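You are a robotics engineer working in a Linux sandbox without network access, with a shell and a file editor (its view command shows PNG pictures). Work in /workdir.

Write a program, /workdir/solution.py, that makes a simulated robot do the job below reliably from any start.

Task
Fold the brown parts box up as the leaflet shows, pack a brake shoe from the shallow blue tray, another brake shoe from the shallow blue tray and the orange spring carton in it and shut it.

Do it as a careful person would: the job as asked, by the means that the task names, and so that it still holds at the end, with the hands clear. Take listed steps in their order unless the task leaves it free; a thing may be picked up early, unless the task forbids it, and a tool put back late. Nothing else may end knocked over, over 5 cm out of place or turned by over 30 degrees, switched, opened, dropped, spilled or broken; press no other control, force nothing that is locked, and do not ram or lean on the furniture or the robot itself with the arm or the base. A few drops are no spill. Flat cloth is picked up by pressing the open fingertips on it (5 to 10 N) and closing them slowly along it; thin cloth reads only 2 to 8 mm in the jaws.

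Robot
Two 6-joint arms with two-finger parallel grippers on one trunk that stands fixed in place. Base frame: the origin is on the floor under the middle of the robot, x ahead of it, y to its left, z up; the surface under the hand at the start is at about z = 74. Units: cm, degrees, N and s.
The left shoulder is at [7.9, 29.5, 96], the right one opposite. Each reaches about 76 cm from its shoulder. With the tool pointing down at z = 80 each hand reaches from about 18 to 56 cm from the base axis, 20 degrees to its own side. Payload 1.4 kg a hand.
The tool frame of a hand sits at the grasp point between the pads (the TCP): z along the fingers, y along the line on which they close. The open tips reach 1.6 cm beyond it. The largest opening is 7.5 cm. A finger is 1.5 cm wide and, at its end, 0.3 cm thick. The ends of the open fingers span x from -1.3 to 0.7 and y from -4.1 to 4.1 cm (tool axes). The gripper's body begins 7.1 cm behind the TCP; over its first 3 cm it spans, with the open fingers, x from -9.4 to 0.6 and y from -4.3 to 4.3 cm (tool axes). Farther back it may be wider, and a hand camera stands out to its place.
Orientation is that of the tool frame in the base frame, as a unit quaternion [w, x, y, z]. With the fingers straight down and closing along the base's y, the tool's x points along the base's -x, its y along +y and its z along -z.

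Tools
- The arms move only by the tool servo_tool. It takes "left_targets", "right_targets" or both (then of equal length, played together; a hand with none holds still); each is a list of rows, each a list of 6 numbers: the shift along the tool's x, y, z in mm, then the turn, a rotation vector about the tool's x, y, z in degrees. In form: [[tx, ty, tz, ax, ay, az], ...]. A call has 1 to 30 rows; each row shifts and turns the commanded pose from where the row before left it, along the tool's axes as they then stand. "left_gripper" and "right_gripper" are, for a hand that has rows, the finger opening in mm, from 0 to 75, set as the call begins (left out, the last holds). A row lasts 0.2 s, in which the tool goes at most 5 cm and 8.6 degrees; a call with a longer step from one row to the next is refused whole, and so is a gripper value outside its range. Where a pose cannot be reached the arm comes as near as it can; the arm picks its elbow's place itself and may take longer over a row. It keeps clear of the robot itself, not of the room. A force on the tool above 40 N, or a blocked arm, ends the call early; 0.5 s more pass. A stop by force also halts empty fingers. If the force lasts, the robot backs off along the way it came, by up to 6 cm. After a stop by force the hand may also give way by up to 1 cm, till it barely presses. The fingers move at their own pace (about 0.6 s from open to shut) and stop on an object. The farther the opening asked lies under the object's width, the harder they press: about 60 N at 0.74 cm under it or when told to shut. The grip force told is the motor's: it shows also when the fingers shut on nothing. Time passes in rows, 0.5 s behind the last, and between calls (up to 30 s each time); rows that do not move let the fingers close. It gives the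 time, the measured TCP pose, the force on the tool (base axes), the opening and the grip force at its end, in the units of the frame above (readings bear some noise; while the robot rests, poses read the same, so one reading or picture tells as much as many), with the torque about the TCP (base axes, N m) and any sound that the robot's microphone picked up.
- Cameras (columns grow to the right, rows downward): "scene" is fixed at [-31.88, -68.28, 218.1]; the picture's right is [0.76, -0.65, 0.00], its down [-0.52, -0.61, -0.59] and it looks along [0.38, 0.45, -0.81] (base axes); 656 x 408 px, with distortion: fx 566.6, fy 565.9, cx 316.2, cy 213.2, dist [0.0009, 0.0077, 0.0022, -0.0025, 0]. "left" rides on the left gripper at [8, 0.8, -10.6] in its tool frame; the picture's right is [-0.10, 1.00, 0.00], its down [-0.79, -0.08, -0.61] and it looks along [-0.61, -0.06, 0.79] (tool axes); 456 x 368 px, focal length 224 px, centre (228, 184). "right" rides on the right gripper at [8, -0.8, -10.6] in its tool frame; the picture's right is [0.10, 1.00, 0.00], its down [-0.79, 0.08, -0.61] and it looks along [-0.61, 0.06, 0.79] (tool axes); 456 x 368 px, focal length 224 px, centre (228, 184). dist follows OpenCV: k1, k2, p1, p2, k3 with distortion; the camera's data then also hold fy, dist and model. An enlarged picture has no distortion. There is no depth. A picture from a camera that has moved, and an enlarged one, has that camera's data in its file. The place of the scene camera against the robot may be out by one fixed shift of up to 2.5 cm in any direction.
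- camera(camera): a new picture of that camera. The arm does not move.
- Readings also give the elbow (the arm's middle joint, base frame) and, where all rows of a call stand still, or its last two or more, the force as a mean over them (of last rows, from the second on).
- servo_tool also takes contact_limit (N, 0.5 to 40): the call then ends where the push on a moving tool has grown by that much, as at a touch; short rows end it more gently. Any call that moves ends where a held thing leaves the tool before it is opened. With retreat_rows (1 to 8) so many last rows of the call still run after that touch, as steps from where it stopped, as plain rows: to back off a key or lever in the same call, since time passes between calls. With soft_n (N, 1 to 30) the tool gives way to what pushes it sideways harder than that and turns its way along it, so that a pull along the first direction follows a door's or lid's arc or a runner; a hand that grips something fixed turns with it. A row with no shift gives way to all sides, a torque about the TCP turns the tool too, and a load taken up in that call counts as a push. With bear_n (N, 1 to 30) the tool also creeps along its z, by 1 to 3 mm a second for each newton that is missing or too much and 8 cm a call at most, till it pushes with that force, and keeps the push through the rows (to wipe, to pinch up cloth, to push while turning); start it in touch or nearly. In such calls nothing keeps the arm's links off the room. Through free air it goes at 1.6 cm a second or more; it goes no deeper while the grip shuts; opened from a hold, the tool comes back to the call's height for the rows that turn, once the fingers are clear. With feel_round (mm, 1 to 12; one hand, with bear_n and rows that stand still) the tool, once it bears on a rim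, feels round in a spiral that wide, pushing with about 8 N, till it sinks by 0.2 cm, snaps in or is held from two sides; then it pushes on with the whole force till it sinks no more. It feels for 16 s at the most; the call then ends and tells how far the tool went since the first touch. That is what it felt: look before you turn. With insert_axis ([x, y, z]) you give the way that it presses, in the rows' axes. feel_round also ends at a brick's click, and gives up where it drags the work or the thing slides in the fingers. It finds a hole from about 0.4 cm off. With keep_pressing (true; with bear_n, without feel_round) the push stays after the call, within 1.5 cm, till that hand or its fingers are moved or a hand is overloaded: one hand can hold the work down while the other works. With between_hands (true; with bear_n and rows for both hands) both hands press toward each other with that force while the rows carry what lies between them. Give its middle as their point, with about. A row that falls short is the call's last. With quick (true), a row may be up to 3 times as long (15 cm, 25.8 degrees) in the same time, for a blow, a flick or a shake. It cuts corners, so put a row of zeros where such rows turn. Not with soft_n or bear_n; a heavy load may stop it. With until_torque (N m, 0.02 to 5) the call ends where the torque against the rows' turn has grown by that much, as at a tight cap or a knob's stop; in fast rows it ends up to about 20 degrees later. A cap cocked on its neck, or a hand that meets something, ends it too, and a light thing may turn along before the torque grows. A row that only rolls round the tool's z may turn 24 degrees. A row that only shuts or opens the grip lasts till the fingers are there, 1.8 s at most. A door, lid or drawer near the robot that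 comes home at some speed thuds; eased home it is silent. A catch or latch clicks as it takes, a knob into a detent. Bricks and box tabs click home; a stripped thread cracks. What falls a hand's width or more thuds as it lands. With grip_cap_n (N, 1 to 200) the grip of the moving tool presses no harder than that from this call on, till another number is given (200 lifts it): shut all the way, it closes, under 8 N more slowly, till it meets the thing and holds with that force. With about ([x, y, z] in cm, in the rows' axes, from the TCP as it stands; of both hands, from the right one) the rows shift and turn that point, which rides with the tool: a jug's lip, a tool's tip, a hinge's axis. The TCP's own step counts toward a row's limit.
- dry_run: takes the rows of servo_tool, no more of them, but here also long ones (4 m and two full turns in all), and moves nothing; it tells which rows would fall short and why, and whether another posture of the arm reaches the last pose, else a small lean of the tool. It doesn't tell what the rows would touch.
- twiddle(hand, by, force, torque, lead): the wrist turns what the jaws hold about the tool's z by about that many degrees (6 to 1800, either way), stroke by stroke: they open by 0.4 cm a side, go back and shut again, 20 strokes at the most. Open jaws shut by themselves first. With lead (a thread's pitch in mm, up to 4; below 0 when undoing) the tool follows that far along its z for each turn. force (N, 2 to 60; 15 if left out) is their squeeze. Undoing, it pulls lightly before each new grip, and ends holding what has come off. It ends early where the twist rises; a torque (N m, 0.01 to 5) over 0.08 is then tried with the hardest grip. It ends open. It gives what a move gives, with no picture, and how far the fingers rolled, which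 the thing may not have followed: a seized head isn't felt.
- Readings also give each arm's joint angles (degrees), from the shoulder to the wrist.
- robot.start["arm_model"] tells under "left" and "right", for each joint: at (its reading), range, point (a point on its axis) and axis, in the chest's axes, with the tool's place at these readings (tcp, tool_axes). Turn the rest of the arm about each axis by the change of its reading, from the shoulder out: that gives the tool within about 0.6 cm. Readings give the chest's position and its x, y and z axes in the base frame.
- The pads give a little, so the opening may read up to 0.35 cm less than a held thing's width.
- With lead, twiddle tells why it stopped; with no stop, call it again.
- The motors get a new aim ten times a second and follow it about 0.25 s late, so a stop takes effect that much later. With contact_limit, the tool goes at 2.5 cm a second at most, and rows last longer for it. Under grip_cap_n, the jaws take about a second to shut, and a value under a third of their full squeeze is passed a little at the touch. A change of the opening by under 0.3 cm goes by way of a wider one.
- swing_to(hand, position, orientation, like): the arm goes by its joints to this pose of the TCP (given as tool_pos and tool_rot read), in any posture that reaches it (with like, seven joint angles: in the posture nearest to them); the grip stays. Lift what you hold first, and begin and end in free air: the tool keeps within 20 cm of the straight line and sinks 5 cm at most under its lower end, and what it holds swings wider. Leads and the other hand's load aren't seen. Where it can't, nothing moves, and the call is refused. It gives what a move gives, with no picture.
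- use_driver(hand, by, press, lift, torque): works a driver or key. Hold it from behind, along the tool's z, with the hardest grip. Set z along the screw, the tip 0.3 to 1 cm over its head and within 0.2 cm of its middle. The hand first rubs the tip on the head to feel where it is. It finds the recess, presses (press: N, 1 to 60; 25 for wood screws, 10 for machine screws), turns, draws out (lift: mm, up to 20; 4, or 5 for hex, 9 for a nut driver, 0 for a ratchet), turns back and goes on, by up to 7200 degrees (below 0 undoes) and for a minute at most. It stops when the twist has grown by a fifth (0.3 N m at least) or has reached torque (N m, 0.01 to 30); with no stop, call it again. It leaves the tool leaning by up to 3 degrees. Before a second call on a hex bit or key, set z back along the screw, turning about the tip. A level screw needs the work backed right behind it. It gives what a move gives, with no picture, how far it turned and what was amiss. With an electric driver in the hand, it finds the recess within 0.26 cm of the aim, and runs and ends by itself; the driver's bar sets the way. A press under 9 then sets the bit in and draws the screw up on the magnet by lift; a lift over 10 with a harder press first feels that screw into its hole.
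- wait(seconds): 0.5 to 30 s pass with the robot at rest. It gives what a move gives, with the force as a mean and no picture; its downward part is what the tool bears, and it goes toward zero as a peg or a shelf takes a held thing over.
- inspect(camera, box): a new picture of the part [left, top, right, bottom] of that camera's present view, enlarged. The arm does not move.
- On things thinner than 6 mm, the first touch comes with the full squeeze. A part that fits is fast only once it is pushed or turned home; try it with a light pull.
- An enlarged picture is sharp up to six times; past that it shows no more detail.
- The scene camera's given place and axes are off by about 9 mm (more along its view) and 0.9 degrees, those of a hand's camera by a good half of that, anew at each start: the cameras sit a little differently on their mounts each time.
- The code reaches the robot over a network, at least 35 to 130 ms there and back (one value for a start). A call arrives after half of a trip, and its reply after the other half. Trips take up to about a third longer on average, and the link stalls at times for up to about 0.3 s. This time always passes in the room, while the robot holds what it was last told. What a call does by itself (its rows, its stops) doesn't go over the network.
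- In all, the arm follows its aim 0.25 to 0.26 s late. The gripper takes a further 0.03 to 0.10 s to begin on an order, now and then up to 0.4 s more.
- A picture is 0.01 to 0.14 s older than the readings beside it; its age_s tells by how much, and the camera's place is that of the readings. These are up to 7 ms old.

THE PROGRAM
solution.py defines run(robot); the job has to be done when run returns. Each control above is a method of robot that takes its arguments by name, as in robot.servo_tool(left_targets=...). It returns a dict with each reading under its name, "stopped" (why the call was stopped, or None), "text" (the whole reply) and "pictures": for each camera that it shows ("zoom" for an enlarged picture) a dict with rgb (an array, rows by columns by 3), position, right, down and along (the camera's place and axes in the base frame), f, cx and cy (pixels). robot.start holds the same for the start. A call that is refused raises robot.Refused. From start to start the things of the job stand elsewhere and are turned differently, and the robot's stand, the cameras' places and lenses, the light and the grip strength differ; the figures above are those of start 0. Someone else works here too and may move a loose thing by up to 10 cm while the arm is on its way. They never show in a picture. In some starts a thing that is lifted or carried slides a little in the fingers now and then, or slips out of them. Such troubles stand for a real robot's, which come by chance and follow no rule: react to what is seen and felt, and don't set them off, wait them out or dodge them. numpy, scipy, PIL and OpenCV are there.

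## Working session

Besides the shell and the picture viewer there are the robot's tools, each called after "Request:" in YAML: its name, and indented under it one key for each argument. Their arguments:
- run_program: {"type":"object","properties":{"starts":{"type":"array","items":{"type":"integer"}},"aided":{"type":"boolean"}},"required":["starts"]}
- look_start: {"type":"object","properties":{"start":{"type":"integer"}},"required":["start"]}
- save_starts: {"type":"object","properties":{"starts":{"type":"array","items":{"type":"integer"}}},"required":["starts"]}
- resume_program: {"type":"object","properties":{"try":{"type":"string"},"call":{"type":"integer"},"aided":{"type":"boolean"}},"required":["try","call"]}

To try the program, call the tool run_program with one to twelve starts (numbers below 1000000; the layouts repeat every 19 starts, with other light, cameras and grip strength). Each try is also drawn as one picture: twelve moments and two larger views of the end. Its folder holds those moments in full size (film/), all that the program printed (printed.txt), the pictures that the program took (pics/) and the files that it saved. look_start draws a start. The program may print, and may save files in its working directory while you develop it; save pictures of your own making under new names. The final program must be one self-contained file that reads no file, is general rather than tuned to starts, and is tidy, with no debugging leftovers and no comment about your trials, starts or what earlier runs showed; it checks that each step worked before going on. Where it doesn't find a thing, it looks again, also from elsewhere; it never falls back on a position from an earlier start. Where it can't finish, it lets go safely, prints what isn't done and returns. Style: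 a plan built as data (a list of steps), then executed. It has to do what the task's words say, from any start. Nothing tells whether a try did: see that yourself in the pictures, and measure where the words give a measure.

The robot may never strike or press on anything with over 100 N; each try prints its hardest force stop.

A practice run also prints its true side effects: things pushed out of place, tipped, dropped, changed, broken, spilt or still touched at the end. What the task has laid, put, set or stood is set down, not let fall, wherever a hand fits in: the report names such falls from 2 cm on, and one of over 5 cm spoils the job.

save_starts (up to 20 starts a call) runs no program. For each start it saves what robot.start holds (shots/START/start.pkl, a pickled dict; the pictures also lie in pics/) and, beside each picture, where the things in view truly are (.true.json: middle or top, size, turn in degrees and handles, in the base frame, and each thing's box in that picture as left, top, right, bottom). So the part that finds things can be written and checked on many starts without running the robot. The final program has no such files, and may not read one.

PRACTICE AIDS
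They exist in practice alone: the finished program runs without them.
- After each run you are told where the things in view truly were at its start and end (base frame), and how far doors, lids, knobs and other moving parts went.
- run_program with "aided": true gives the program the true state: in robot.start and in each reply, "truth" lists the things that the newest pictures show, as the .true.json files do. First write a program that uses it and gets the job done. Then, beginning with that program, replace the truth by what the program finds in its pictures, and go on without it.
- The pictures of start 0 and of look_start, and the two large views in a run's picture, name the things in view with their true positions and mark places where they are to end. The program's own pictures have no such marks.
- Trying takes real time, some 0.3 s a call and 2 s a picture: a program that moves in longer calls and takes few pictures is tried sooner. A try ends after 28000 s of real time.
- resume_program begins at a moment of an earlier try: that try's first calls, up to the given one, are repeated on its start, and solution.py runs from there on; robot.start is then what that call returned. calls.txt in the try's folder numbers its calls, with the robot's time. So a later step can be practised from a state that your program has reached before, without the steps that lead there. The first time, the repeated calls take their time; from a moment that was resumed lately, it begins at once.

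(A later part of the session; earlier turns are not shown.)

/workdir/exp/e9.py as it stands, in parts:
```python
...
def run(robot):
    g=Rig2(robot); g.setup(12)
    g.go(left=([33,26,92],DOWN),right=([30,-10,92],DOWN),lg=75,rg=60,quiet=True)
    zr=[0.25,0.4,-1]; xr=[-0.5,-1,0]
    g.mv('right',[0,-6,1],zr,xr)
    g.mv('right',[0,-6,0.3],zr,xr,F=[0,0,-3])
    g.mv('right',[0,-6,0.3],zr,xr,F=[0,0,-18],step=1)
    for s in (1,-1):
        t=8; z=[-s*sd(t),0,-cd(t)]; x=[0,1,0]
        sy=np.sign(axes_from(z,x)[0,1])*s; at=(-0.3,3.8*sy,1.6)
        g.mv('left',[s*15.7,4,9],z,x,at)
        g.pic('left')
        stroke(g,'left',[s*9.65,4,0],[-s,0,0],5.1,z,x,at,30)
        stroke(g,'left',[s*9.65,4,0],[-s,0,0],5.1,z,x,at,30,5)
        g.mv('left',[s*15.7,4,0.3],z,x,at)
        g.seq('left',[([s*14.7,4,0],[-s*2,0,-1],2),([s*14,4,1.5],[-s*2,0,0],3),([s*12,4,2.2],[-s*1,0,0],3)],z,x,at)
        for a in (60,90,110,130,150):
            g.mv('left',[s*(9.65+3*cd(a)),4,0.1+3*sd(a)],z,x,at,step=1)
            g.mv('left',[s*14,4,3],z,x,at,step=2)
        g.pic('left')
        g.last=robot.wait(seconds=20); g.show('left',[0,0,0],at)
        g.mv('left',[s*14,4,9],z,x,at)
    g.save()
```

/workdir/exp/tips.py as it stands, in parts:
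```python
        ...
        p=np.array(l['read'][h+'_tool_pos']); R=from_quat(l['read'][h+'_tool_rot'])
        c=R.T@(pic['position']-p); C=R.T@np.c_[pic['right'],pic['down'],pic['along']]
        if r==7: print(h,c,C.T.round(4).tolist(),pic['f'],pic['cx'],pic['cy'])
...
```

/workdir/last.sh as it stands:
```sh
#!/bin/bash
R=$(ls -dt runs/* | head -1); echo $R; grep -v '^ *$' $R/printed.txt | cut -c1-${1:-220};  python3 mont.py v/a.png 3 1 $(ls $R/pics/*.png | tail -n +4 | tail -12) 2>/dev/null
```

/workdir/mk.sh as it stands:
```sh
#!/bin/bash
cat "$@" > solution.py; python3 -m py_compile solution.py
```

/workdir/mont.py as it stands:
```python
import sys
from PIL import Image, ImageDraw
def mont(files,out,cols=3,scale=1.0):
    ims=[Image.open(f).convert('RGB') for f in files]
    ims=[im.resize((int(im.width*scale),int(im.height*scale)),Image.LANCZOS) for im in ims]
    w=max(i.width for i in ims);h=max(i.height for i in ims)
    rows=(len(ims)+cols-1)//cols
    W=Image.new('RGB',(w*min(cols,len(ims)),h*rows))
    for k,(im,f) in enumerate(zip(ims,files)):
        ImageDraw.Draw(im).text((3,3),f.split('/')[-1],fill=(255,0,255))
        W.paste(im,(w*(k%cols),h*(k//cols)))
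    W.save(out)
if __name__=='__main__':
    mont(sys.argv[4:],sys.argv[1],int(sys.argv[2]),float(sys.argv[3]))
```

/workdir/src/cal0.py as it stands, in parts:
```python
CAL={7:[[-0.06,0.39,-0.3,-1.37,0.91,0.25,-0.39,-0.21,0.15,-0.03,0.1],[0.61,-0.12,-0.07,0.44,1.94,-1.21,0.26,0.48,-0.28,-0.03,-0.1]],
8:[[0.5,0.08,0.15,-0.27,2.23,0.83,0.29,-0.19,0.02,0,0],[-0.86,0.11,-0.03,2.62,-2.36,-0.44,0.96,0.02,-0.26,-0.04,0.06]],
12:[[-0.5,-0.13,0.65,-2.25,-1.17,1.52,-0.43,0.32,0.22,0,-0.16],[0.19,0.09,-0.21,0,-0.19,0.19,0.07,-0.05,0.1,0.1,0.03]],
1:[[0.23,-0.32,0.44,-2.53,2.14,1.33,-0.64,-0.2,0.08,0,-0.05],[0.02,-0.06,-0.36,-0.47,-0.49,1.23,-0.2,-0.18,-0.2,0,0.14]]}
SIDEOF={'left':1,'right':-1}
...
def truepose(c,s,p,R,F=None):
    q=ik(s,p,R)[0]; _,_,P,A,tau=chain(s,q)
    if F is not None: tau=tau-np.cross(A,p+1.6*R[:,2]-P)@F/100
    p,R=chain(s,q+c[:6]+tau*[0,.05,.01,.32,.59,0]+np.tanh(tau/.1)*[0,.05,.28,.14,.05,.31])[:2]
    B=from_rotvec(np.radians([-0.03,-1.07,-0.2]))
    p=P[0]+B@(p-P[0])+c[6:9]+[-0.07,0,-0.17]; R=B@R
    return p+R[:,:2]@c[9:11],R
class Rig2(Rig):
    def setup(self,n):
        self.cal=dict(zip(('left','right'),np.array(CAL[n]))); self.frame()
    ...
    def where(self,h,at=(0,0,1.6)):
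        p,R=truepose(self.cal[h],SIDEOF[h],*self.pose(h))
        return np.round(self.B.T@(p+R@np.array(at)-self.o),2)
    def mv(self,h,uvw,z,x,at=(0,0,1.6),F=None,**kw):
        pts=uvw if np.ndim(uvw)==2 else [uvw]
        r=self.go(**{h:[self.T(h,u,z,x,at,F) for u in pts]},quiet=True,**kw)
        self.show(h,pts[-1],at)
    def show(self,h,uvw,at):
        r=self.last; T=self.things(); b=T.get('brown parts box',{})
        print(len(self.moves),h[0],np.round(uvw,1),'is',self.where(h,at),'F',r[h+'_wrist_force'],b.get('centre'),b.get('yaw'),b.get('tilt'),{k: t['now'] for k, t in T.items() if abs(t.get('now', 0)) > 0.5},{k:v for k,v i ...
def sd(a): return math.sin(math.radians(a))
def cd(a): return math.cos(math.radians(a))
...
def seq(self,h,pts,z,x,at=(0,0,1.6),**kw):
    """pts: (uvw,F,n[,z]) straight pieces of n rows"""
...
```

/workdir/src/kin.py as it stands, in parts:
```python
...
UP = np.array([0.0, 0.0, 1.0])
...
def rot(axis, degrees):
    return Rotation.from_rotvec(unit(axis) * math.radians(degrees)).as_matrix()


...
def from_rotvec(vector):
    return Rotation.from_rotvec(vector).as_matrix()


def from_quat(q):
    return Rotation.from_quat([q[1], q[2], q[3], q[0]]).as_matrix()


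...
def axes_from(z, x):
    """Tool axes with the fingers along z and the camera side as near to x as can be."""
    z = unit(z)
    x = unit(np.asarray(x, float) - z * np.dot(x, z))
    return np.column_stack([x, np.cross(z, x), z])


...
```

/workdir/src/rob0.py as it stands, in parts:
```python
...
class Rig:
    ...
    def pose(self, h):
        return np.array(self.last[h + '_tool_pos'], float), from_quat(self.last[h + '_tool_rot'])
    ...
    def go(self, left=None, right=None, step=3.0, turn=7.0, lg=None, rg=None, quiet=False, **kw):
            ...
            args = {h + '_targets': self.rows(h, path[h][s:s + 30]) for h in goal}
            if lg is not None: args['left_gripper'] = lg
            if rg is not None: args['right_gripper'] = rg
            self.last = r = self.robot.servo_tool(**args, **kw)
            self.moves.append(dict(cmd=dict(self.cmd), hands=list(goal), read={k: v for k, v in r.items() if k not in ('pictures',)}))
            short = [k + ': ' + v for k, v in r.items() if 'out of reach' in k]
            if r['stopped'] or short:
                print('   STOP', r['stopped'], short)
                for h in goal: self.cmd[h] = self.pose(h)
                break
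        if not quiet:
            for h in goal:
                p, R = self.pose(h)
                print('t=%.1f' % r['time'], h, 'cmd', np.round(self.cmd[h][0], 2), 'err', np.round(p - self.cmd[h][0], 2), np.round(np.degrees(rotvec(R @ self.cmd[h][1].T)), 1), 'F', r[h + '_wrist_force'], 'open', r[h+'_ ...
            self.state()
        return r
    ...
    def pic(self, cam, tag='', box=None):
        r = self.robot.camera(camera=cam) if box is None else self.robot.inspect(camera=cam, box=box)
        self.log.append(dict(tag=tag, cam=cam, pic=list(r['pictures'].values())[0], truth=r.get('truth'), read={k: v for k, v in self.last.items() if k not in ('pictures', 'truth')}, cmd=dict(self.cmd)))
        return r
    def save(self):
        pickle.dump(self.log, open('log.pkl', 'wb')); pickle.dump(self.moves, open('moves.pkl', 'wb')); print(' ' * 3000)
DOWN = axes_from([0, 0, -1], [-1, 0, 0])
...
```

```bash
cd /workdir && python3 - <<'EOF'
s=open('src/rob0.py').read()
s=s.replace("""                for h in goal: self.cmd[h] = self.pose(h)
                break""","""                for h in goal: self.cmd[h] = self.pose(h)
                if short: self.pic('scene'); self.save(); raise SystemExit
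                break""")
open('src/rob0.py','w').write(s)
EOF
cat > exp/e10.py <<'EOF'
def run(robot):
    g=Rig2(robot); g.setup(12)
    g.go(left=([36,22,90],axes_from([0,-cd(38),-sd(38)],[0,sd(38),-cd(38)])),right=([32,-12,92],DOWN),lg=75,rg=75,quiet=True)
    for a in (0,45,90):
        R=rot(UP,a)@DOWN
        for o in (75,0):
            g.go(right=[(np.array([36,-8,90])+4.4*R[:,0],R)]*4,rg=o,quiet=True)
            g.pic('left',box=[100,0,356,206])
            g.pic('left',box=[170,110,290,206])
    g.save()
EOF
./mk.sh src/kin.py src/rob0.py src/cal0.py exp/e10.py
```

```text
(no output)
```

Request:
run_program:
  starts: [12]
  aided: true

```text
start 12: the program ran to its end; ended at 17 s after 19 calls; force stops 0; side effects: none; picture: runs/012_start12/film.png
truly, at the start (base frame, cm): brown parts box middle [33.1, 17.9, 74.1], turned -4.0 degrees; brake shoe middle [37.2, -21.4, 75.4], turned 109.0 degrees; brown parts box inside top [33.1, 18.1, 74.3], turned -4.0 degrees; brake shoe middle [46.3, -18.7, 75.4], turned 102.0 degrees; orange spring carton middle [55.4, -16.1, 75.4], turned 102.0 degrees; green t-shirt middle [35.5, -53.3, 79.3], its own corners (two of the hem, then the upper outer ends) [[42.1, -52.4, 74.6], [40.9, -49.8, 74.5], [44.2, -53.5, 74.5], [37.7, -42.7, 79.8]], the middle of its top edge [32.3, -49.6, 84.7], 11% lying open; brown parts box front wall middle [32.4, 6.2, 74.1], turned to -0.0 degrees (shut 90.0, open 0.0); large white tub middle [48.5, -54.0, 78.2], turned -90.0 degrees; brown parts box wall top middle [32.2, 3.3, 74.1], turned to -0.0 degrees (shut 90.0, open 0.0); brown parts box inner wall middle [32.0, 0.5, 74.1], turned to -0.0 degrees (shut 90.0, open 0.0); brown parts box left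 side middle [20.9, 18.7, 74.1], turned to 0.0 degrees (shut 90.0, open 0.0); brown parts box right front ear middle [44.5, 5.4, 74.1], turned to -0.0 degrees (shut 90.0, open 0.0); brown parts box right side middle [45.3, 17.1, 74.1], turned to 0.0 degrees (shut 90.0, open 0.0); brown parts box back wall middle [33.9, 29.6, 74.1], turned to -0.0 degrees (shut 90.0, open 0.0); red t-shirt middle [59.3, -53.4, 79.3], its own corners (two of the hem, then the upper outer ends) [[58.4, -46.9, 74.6], [55.8, -48.1, 74.5], [59.5, -44.8, 74.5], [48.7, -51.3, 79.8]], the middle of its top edge [55.6, -56.7, 84.7], 11% lying open; brown parts box left back ear middle [21.7, 30.4, 74.1], turned to 0.0 degrees (shut 90.0, open 0.0)
truly, at the end (base frame, cm): brown parts box middle [33.1, 17.9, 74.1], turned -4.0 degrees; brake shoe middle [37.2, -21.4, 75.4], turned 109.0 degrees; brown parts box inside top [33.1, 18.1, 74.3], turned -4.0 degrees; brake shoe middle [46.3, -18.7, 75.4], turned 102.0 degrees; orange spring carton middle [55.4, -16.1, 75.4], turned 102.0 degrees; brown parts box back wall middle [33.9, 29.6, 74.1], turned to -0.0 degrees (shut 90.0, open 0.0); brown parts box right side middle [45.3, 17.1, 74.1], turned to 0.0 degrees (shut 90.0, open 0.0); shallow blue tray middle [46.3, -18.7, 74.5], turned 106.0 degrees; brown parts box right back ear middle [46.1, 28.8, 74.1], turned to 0.0 degrees (shut 90.0, open 0.0); brown parts box inner wall middle [32.0, 0.5, 74.1], turned to -0.0 degrees (shut 90.0, open 0.0); brown parts box left side middle [20.9, 18.7, 74.1], turned to 0.0 degrees (shut 90.0, open 0.0); brown parts box wall top middle [32.2, 3.3, 74.1], turned to -0.0 degrees (shut 90.0, open 0.0); brown parts box left back ear middle [21.7, 30.4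, 74.1], turned to 0.0 degrees (shut 90.0, open 0.0); brown parts box front wall middle [32.4, 6.2, 74.1], turned to -0.0 degrees (shut 90.0, open 0.0); brown parts box lid middle [34.6, 40.8, 74.1], turned to 0.0 degrees (shut 90.0, open 0.0); brown parts box right front ear middle [44.5, 5.4, 74.1], turned to -0.0 degrees (shut 90.0, open 0.0)
truly, parts that move: brown parts box front wall turns from 90 (shut) to 0 (open) degrees: -0 at the start, -0 to -0 on the way, -0 at the end; brown parts box wall top turns from 90 (shut) to 0 (open) degrees: -0 at the start, -0 to -0 on the way, -0 at the end; brown parts box inner wall turns from 90 (shut) to 0 (open) degrees: -0 at the start, -0 to -0 on the way, -0 at the end; brown parts box left side turns from 90 (shut) to 0 (open) degrees: 0 at the start, 0 to 0 on the way, 0 at the end; brown parts box right front ear turns from 90 (shut) to 0 (open) degrees: -0 at the start, -0 to -0 on the way, -0 at the end; brown parts box right side turns from 90 (shut) to 0 (open) degrees: 0 at the start, 0 to 0 on the way, 0 at the end; brown parts box back wall turns from 90 (shut) to 0 (open) degrees: -0 at the start, -0 to -0 on the way, -0 at the end; brown parts box left back ear turns from 90 (shut) to 0 (open) degrees: 0 at the start, 0 to 0 on the way, 0 at the end
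```

```bash
cd /workdir && ./last.sh; cat > exp/handgrid.py <<'EOF'
import glob,os
for f in ('kin','rob0','cal0'): exec(open(f'src/{f}.py').read())
log=pickle.load(open(sorted(glob.glob('runs/012*'))[0]+'/log.pkl','rb'))
cal=dict(zip(('left','right'),np.array(CAL[12])))
ims=[]
for i in (0,2,8,10):
    L=log[i]; pic=L['pic']; rd=L['read']
    P={h:truepose(cal[h],SIDEOF[h],np.array(rd[h+'_tool_pos']),from_quat(rd[h+'_tool_rot'])) for h in cal}
    cp=P['left'][0]+P['left'][1]@[7.97,0.785,-10.68]; cR=P['left'][1]@from_rotvec([-0.4969,-0.5475,1.6018])
    a,b=np.meshgrid(np.arange(-15,15,1/16),np.arange(-32,4,1/16))
    pts=np.stack([a,0*a,b],-1) if i<4 else np.stack([0*a-4.4*np.clip(-b/8,0,1),a,b],-1)
    c=((pts@P['right'][1].T+P['right'][0])-cp)@cR
    im=cv2.remap(pic['rgb'][...,::-1].copy(),(pic['f']*c[...,0]/c[...,2]+pic['cx']).astype('f4'),(pic['f']*c[...,1]/c[...,2]+pic['cy']).astype('f4'),cv2.INTER_CUBIC)
    im=(255*(im/255.)**0.6).astype('u1')
    for k in range(-14,15,2): cv2.line(im,((k+15)*16,0),((k+15)*16,2000),(0,160,0) if k%10 else (0,0,255),1) if 0 else [cv2.circle(im,((k+15)*16,(j+32)*16),1,(0,255,0) if k%10 and j%10 else (0,0,255),-1) for j in range(-32,4,2)]
    ims.append(im)
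cv2.imwrite('v/b.png',np.hstack(ims))
EOF
python3 exp/handgrid.py
```

```text
runs/012_start12
```

View /workdir/v/b.png

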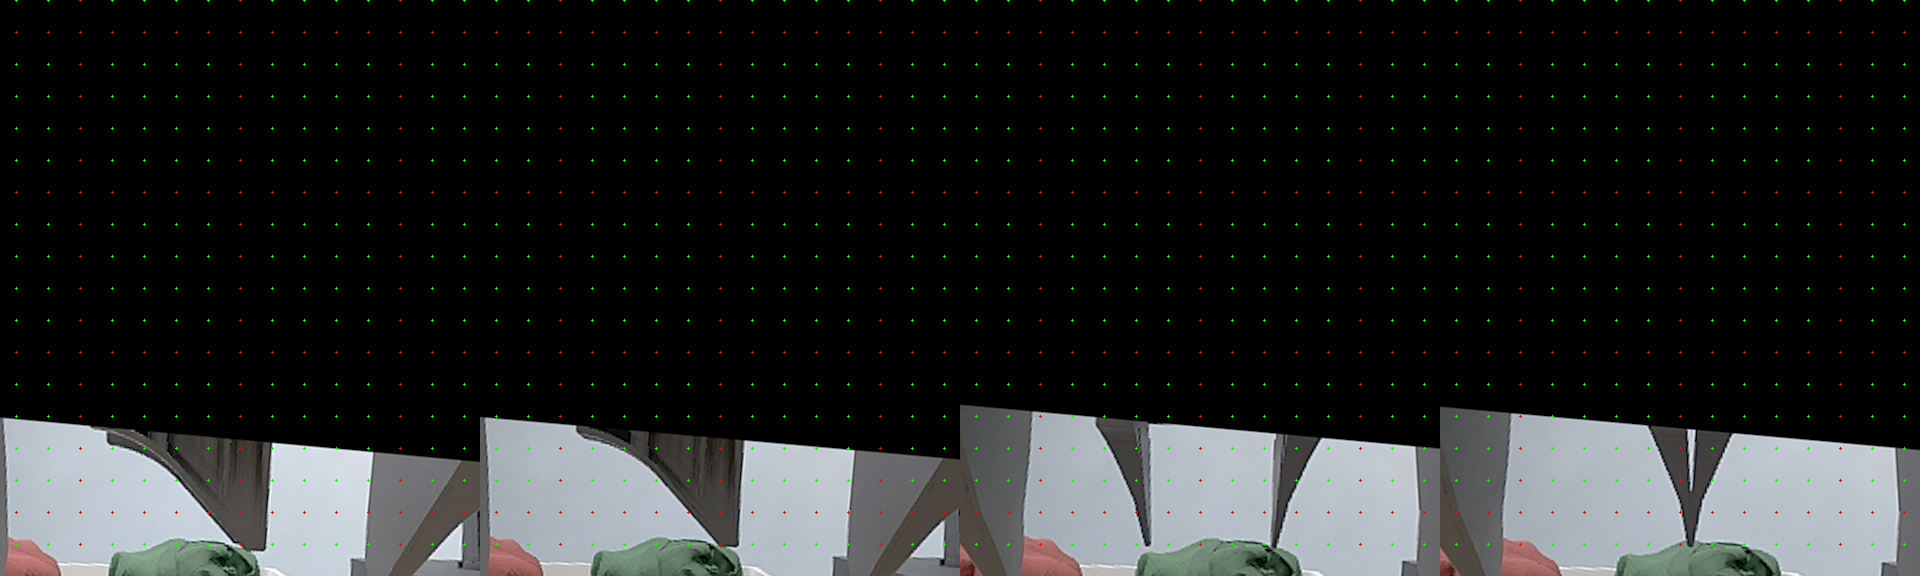

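View /workdir/v/a.png

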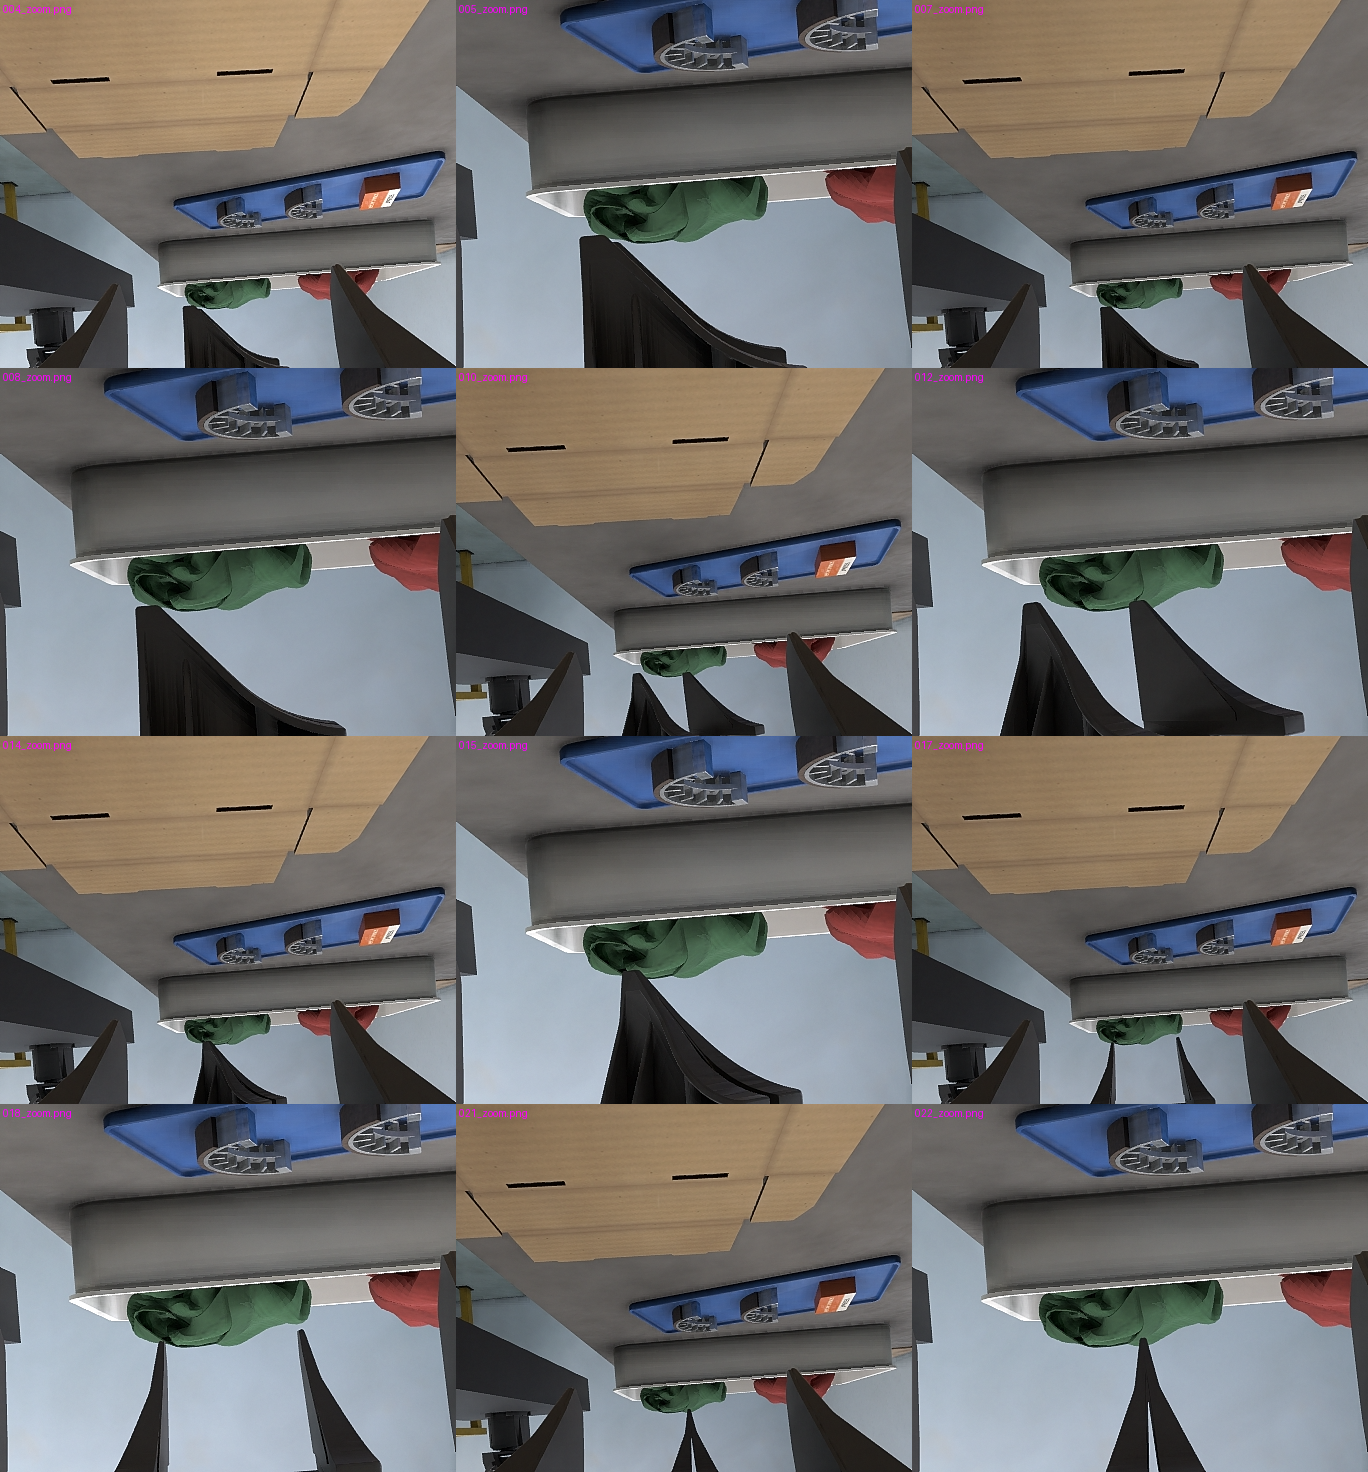

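```bash
cd /workdir && python3 - <<'EOF'
s=open('exp/e9.py').read()
s=s.replace("""    g.go(left=([33,26,92],DOWN)""","""    g.go(left=([36,22,90],axes_from([0,-cd(38),-sd(38)],[0,sd(38),-cd(38)])),right=([32,-12,92],DOWN),lg=75,rg=75,quiet=True)
    g.go(left=([36,22,100],axes_from([0,-cd(38),-sd(38)],[0,sd(38),-cd(38)])),quiet=True)
    for a in (0,90):
        R=rot(UP,a)@DOWN
        for o in (75,0):
            g.go(right=[(np.array([36,-8,79])+4.4*R[:,0],R)]*4,rg=o,quiet=True)
            g.pic('left',box=[90,30,366,252])
    g.go(left=([33,26,92],DOWN)""")
s=s.replace("rg=60","rg=0").replace("zr=[0.25,0.4,-1]; xr=[-0.5,-1,0]","zr=[0.2,1,-1]; xr=[-1,0,0]").replace("[0,-6,","[0,-7.5,")
open('exp/e9.py','w').write(s)
EOF
./mk.sh src/kin.py src/rob0.py src/cal0.py exp/e9.py; sed -i "s/012\*/013*/; s/(0,2,8,10)/(0,1,2,3)/; s/if i<4/if i<2/" exp/handgrid.py
```

```text
(no output)
```

Request:
run_program:
  starts: [12]
  aided: true

```text
start 12: the program ran to its end; ended at 85 s after 43 calls; force stops 0; side effects: kit box is still touched; picture: runs/013_start12/film.png
truly, at the start (base frame, cm): brown parts box middle [33.1, 17.9, 74.1], turned -4.0 degrees; brake shoe middle [37.2, -21.4, 75.4], turned 109.0 degrees; brown parts box inside top [33.1, 18.1, 74.3], turned -4.0 degrees; brake shoe middle [46.3, -18.7, 75.4], turned 102.0 degrees; orange spring carton middle [55.4, -16.1, 75.4], turned 102.0 degrees; green t-shirt middle [35.5, -53.3, 79.3], its own corners (two of the hem, then the upper outer ends) [[42.1, -52.4, 74.6], [40.9, -49.8, 74.5], [44.2, -53.5, 74.5], [37.7, -42.7, 79.8]], the middle of its top edge [32.3, -49.6, 84.7], 11% lying open; brown parts box front wall middle [32.4, 6.2, 74.1], turned to -0.0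 degrees (shut 90.0, open 0.0); large white tub middle [48.5, -54.0, 78.2], turned -90.0 degrees; brown parts box wall top middle [32.2, 3.3, 74.1], turned to -0.0 degrees (shut 90.0, open 0.0); brown parts box inner wall middle [32.0, 0.5, 74.1], turned to -0.0 degrees (shut 90.0, open 0.0); brown parts box left side middle [20.9, 18.7, 74.1], turned to 0.0 degrees (shut 90.0, open 0.0); brown parts box right front ear middle [44.5, 5.4, 74.1], turned to -0.0 degrees (shut 90.0, open 0.0); brown parts box right side middle [45.3, 17.1, 74.1], turned to 0.0 degrees (shut 90.0, open 0.0); brown parts box back wall middle [33.9, 29.6, 74.1], turned to -0.0 degrees (shut 90.0, open 0.0); red t-shirt middle [59.3, -53.4, 79.3], its own corners (two of the hem, then the upper outer ends) [[58.4, -46.9, 74.6], [55.8, -48.1, 74.5], [59.5, -44.8, 74.5], [48.7, -51.3, 79.8]], the middle of its top edge [55.6, -56.7, 84.7], 11% lying open; brown parts box left back ear middle [21.7, 30.4, 74.1], turned to 0.0 degrees (shut 90.0, open 0.0)
truly, at the end (base frame, cm): brown parts box middle [31.8, 18.2, 74.1], turned 2.0 degrees; brake shoe middle [37.2, -21.4, 75.4], turned 109.0 degrees; brown parts box inside top [31.8, 18.3, 74.3], turned 2.0 degrees; brake shoe middle [46.3, -18.7, 75.4], turned 102.0 degrees; orange spring carton middle [55.4, -16.1, 75.4], turned 102.0 degrees; brown parts box front wall middle [32.1, 6.4, 74.2], turned to 0.4 degrees (shut 90.0, open 0.0); brown parts box wall top middle [32.2, 3.6, 74.2], turned to -0.0 degrees (shut 90.0, open 0.0); brown parts box inner wall middle [32.3, 0.7, 74.2], turned to -0.0 degrees (shut 90.0, open 0.0); brown parts box left side middle [19.6, 17.8, 74.2], turned to 0.1 degrees (shut 90.0, open 0.0); brown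 parts box left back ear middle [19.2, 29.5, 74.2], turned to -0.0 degrees (shut 90.0, open 0.0); brown parts box right front ear middle [44.3, 6.8, 74.2], turned to 0.0 degrees (shut 90.0, open 0.0); brown parts box left front ear middle [19.9, 6.1, 74.2], turned to 0.3 degrees (shut 90.0, open 0.0); brown parts box right side middle [44.0, 18.5, 74.2], turned to 1.1 degrees (shut 90.0, open 0.0); brown parts box back wall middle [31.4, 29.9, 74.1], turned to 0.0 degrees (shut 90.0, open 0.0); brown parts box lid middle [31.1, 41.1, 74.1], turned to -0.0 degrees (shut 90.0, open 0.0); brown parts box right back ear middle [43.6, 30.2, 74.2], turned to -0.0 degrees (shut 90.0, open 0.0)
truly, parts that move: brown parts box front wall turns from 90 (shut) to 0 (open) degrees: -0 at the start, -0 to 0.4 on the way, 0.4 at the end; brown parts box wall top turns from 90 (shut) to 0 (open) degrees: -0 at the start, -0 to -0 on the way, -0 at the end; brown parts box inner wall turns from 90 (shut) to 0 (open) degrees: -0 at the start, -0 to -0 on the way, -0 at the end; brown parts box left side turns from 90 (shut) to 0 (open) degrees: 0 at the start, 0 to 0.1 on the way, 0.1 at the end; brown parts box right front ear turns from 90 (shut) to 0 (open) degrees: -0 at the start, -0 to -0 on the way, 0 at the end; brown parts box right side turns from 90 (shut) to 0 (open) degrees: 0 at the start, 0 to 10.6 on the way, 1.1 at the end; brown parts box back wall turns from 90 (shut) to 0 (open) degrees: -0 at the start, -0.6 to 0.1 on the way, 0 at the end; brown parts box left back ear turns from 90 (shut) to 0 (open) degrees: 0 at the start, 0 to 0 on the way, -0 at the end
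```

```bash
cd /workdir && ./last.sh 170; python3 exp/handgrid.py
```

```text
runs/013_start12
8 r [ 0.  -7.5  1. ] is [ 0.12 -7.47  1.28] F [0.2, -0.4, 1.7] [33.1, 17.9, 74.1] -4.0 0 {} 
9 r [ 0.  -7.5  0.3] is [-0.02 -7.86  0.45] F [-1.2, -1.9, 5.8] [33.1, 17.9, 74.1] -4.0 0 {} 
10 r [ 0.  -7.5  0.3] is [-0.39 -8.26 -0.18] F [-1.3, -2.9, 21.2] [33.1, 18.0, 74.1] -4.0 0 {} 
11 l [15.7  4.   9. ] is [15.58  4.15  9.19] F [-3.0, 1.0, -0.3] [33.1, 18.0, 74.1] -4.0 0 {} 
12 l [15.8  4.   0.8] is [15.8   3.95  1.1 ] F [-1.4, 1.2, 0.6] [33.1, 18.0, 74.1] -4.0 0 {} 
13 l [14.8  4.   0. ] is [14.26  3.96 -0.03] F [7.4, -0.3, 2.9] [33.0, 18.0, 74.1] -3.0 0 {} 
14 l [14.1  4.   2.5] is [12.71  5.11  1.05] F [8.5, 1.4, -3.3] [31.8, 18.1, 74.2] 1.0 0 {'right side': 10.6, 'back wall': -0.6} 
15 l [16.   4.   1.7] is [15.93  4.09  1.93] F [0.8, -0.2, 0.2] [31.8, 18.1, 74.1] 1.0 0 {} 
16 l [15.8  4.   0.8] is [15.82  4.08  1.11] F [-0.7, 0.0, 1.5] [31.8, 18.1, 74.1] 1.0 0 {} 
17 l [14.8  4.   0. ] is [14.32  3.89 -0.03] F [4.2, -0.8, 2.8] [31.8, 18.1, 74.1] 1.0 0 {} 
18 l [14.1  4.   2.5] is [9.82 4.64 1.56] F [4.8, -1.2, -0.6] [31.8, 18.1, 74.1] 2.0 0 {'right side': 0.9} 
19 l [16.   4.   1.7] is [15.77  3.85  1.77] F [1.9, 0.3, 0.1] [31.8, 18.1, 74.1] 2.0 0 {'right side': 0.9} 
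20 l [15.7  4.   0.3] is [15.77  3.93  0.55] F [-0.1, 0.2, 1.3] [31.8, 18.1, 74.1] 2.0 0 {'right side': 0.9} 
21 l [12.   4.   2.2] is [11.01  4.33  1.79] F [4.1, -1.0, -2.3] [31.8, 18.1, 74.1] 2.0 0 {'right side': 1.1} 
22 l [11.2  4.   2.7] is [11.01  4.1   2.5 ] F [-1.5, 0.4, -1.9] [31.8, 18.1, 74.1] 2.0 0 {'right side': 1.1} 
23 l [14  4  3] is [13.87  3.84  3.12] F [-3.1, 2.1, 0.7] [31.8, 18.1, 74.1] 2.0 0 {'right side': 1.1} 
24 l [9.6 4.  3.1] is [9.53 4.16 2.87] F [2.6, -0.6, -1.0] [31.8, 18.1, 74.1] 2.0 0 {'right side': 1.1} 
25 l [14  4  3] is [13.88  3.81  3.04] F [-2.3, 1.0, -0.3] [31.8, 18.1, 74.1] 2.0 0 {'right side': 1.1} 
26 l [8.6 4.  2.9] is [8.54 4.09 2.74] F [3.4, -1.0, -0.3] [31.8, 18.1, 74.1] 2.0 0 {'right side': 1.1} 
27 l [14  4  3] is [13.84  3.74  3.04] F [-5.0, 1.4, -0.4] [31.8, 18.1, 74.1] 2.0 0 {'right side': 1.1} 
28 l [7.7 4.  2.4] is [7.65 4.01 2.18] F [1.9, 0.7, -1.9] [31.8, 18.1, 74.1] 2.0 0 {'right side': 1.1} 
29 l [14  4  3] is [14.01  3.82  3.05] F [-1.2, -0.1, 1.0] [31.8, 18.1, 74.1] 2.0 0 {'right side': 1.1} 
30 l [7.1 4.  1.6] is [7.03 4.03 1.43] F [5.1, -0.6, -1.3] [31.8, 18.1, 74.1] 2.0 0 {'right side': 1.1} 
31 l [14  4  3] is [13.95  3.7   3.01] F [-5.5, 2.0, 0.9] [31.8, 18.1, 74.1] 2.0 0 {'right side': 1.1} 
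31 l [0 0 0] is [14.06  3.71  3.07] F [-1.5, 1.1, 0.2] [31.8, 18.2, 74.1] 2.0 0 {'right side': 1.1} 
32 l [14  4  9] is [13.87  3.82  8.47] F [-0.5, -0.7, -0.7] [31.8, 18.2, 74.1] 2.0 0 {'right side': 1.1} 
33 l [-15.7   4.    9. ] is [-15.44   3.74   8.99] F [1.8, -2.4, -0.1] [31.8, 18.2, 74.1] 2.0 0 {'right side': 1.1} 
   STOP None ["left hand out of reach, approached as far as the arm can: row 1 (row 1: the arm would meet the robot's body; short by 2.0 cm and 0.0 degrees)"]
```

View /workdir/v/b.png

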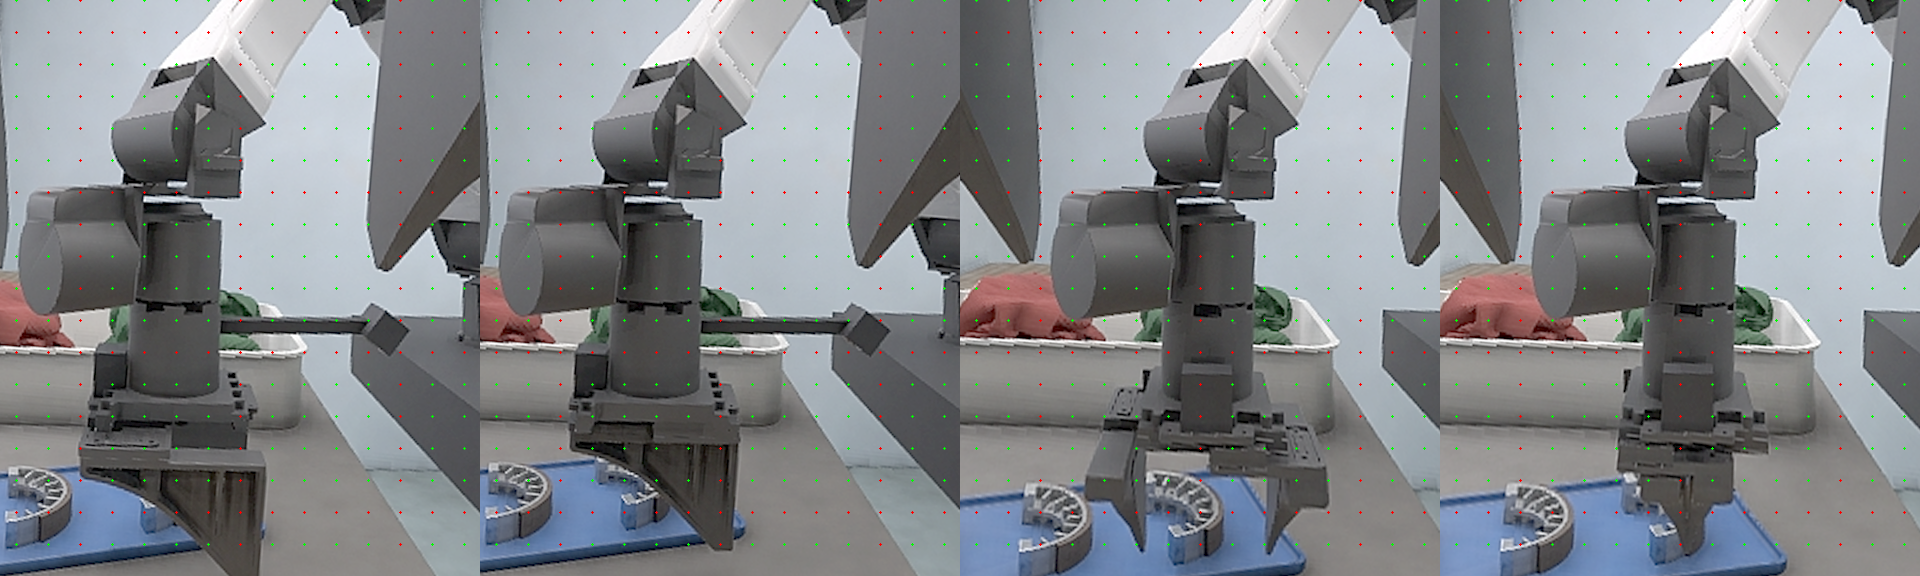

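```bash
cd /workdir
cat > exp/lay2.py <<'EOF'
import pickle
__name__='x'
exec(open('exp/lay.py').read())
ims=[]
for n in range(19):
    pic=pickle.load(open(f'shots/{n}/start.pkl','rb'))['pictures']['scene']
    Y,X=np.meshgrid((225-np.arange(450))/3+10,(290-np.arange(300))/3)
    c=(np.stack([X,Y,0*X+74],-1)-pic['position'])@np.array([pic['right'],pic['down'],pic['along']]).T
    c[...,2]=np.maximum(c[...,2],1)
    im=cv2.remap(pic['rgb'][...,::-1].copy(),(pic['f']*c[...,0]/c[...,2]+pic['cx']).astype('f4'),(pic['f']*c[...,1]/c[...,2]+pic['cy']).astype('f4'),cv2.INTER_AREA)
    for x in range(0,100,10):
        for y in range(-60,90,10): cv2.circle(im,(int(255-3*y),int(290-3*x)),1,(0,0,255) if x in(0,50) or y==0 else (0,255,0),-1)
    cv2.putText(im,str(n),(5,20),0,0.7,(255,0,255),2); ims.append(im)
ims.append(np.full_like(im,255))
cv2.imwrite('v/a.png',np.vstack([np.hstack(ims[i:i+4]) for i in range(0,20,4)]))
EOF
python3 exp/lay2.py
```

```text
(no output)
```

View /workdir/v/a.png

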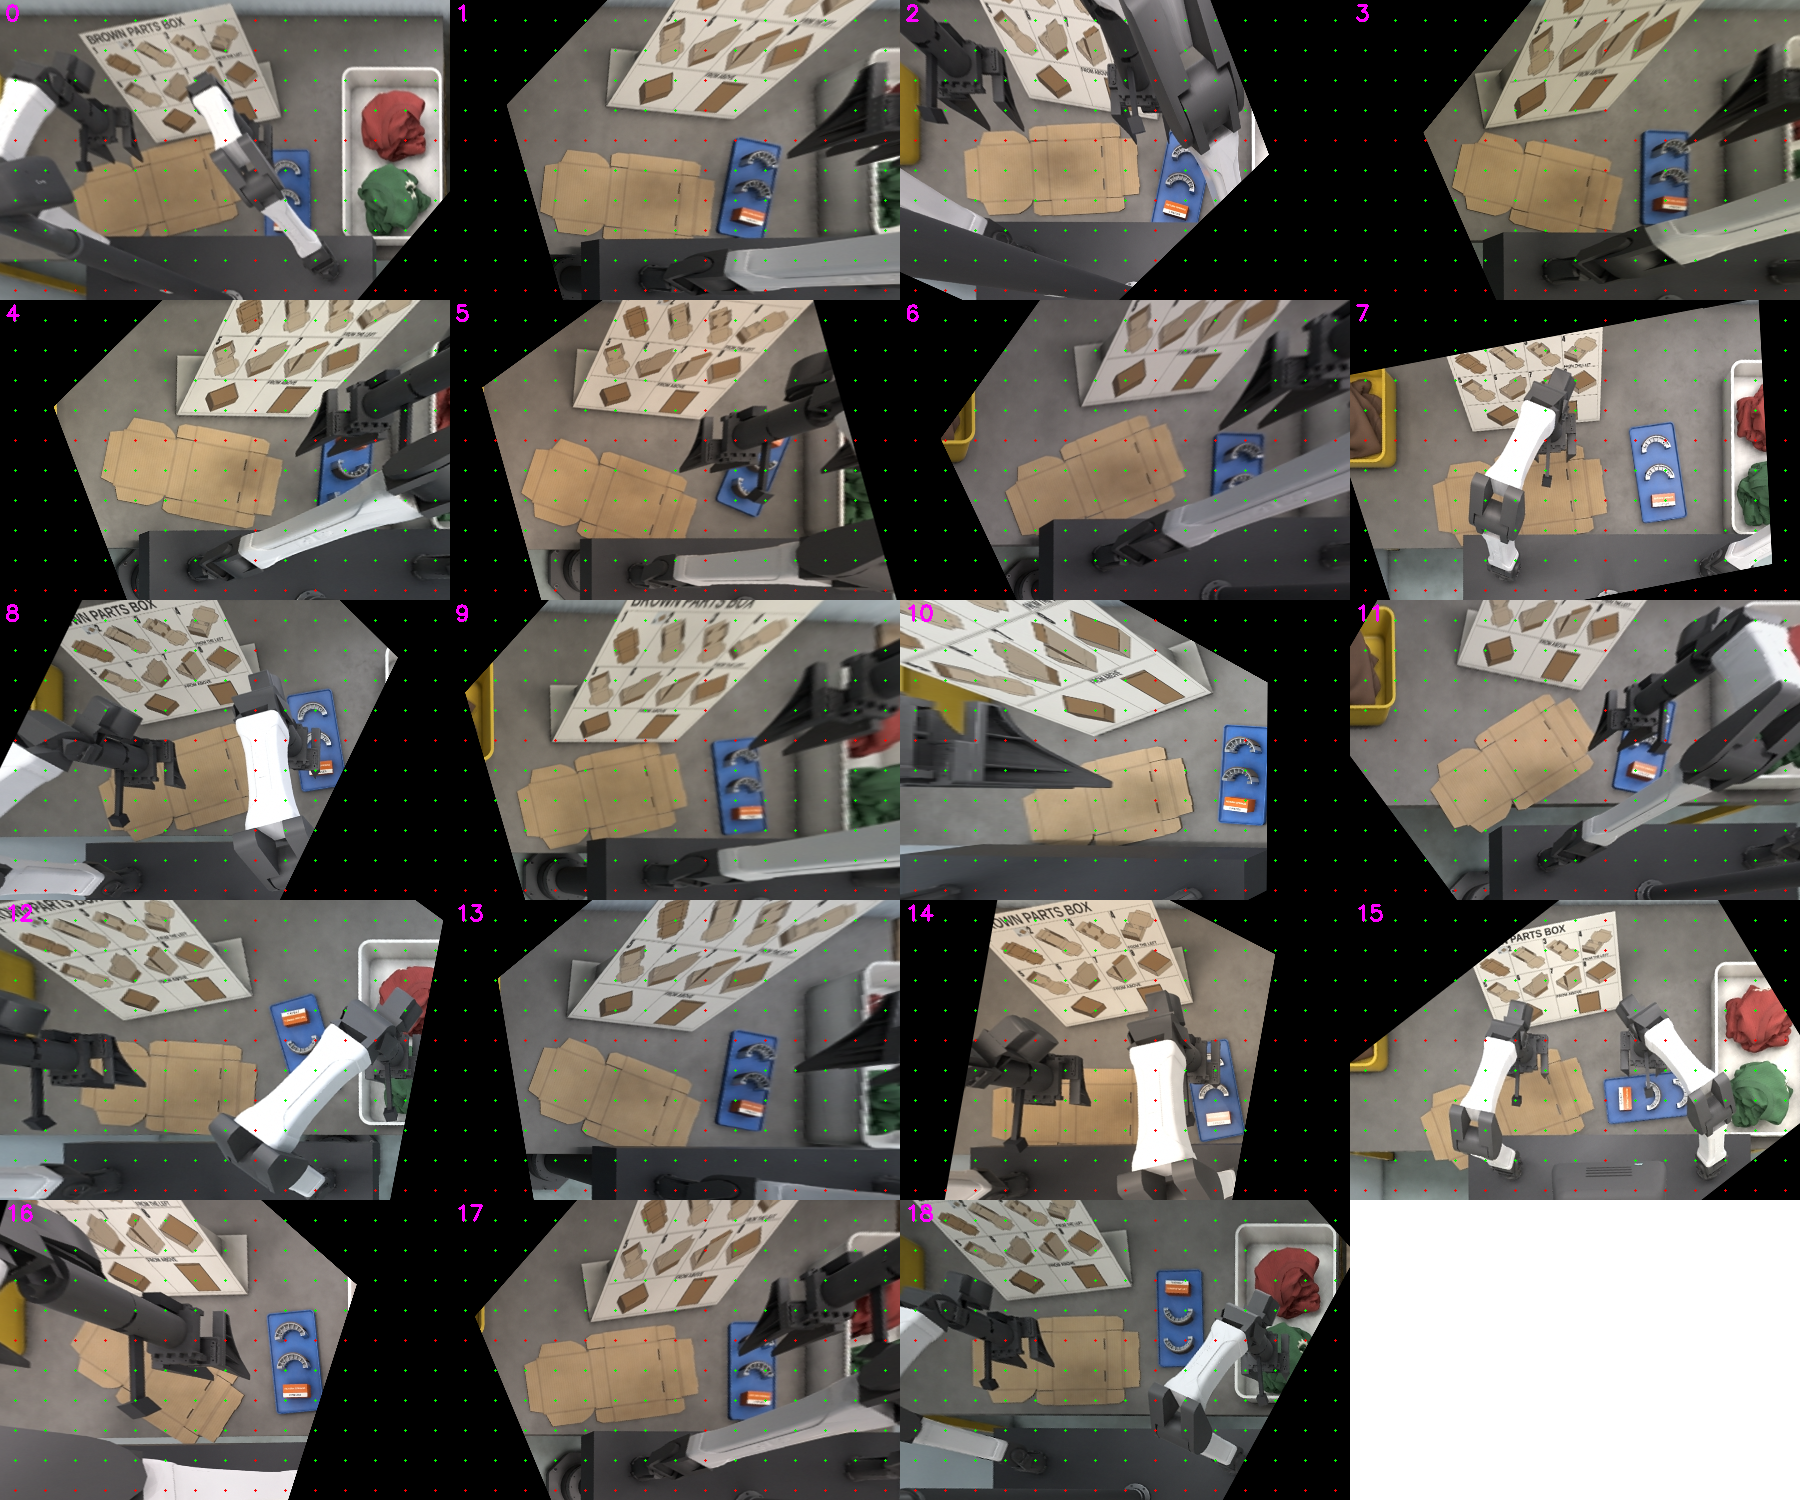

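```bash
cd /workdir
cat > exp/e11.py <<'EOF'
def run(robot):
    g=Rig2(robot); g.setup(12)
    g.go(left=([33,22,92],DOWN),right=([30,-20,96],DOWN),lg=75,rg=75,quiet=True)
    xl=[-1,0,0]; zl=[0,-0.2,-1]; zl=[0,0,-1]
    g.mv('left',[0,4,1],zl,xl)
    g.seq('left',[([0,4,0.3],[0,0,-3],3),([0,4,0.3],[0,0,-20],4)],zl,xl)
    for u,v0,t in ((0,-19.77,55),(12,-14.74,55)):
        z=[0,sd(t),-cd(t)]; x=[-1,0,0]
        sy=-np.sign(axes_from(z,x)[1,1]); at=(-0.2,3.85*sy,1.6)
        g.mv('right',[u,v0-1.2,5],z,x,at)
        g.pic('right')
        g.mv('right',[u,v0-1.2,0.8],z,x,at)
        for k in range(3):
            g.seq('right',[([u,v0-1,0],[0,0,-3],2),([u,v0-0.3,0],[0,2,-3],2),([u,v0,0],[0,7,-3],3)],z,x,at)
            g.pic('right',box=[120,110,220,190])
            if g.where('right',at)[1]>v0+1: break
            g.seq('right',[([u,v0+0.1,1.5],[0,7,0.5],4)],z,x,at)
            g.seq('right',[([u,v0-1,1.0],None,3)],z,x,at)
        g.mv('right',[u,v0+2.5,0.2],z,x,at,step=1)
        if u==0:
            g.mv('right',[u,v0+3.5,3],z,x,at,step=1)
            g.mv('right',[u,v0-1,1],z,x,at,step=1)
    for a in (45,75,100,130):
        g.mv('right',[u,-8.83-2.5*cd(a),0.1+2.5*sd(a)],z,x,at,step=1)
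        g.mv('right',[u,-13,0.7],z,x,at,step=2)
    g.last=robot.wait(seconds=10); g.show('right',[0,0,0],at)
    g.save()
EOF
./mk.sh src/kin.py src/rob0.py src/cal0.py exp/e11.py
```

```text
(no output)
```

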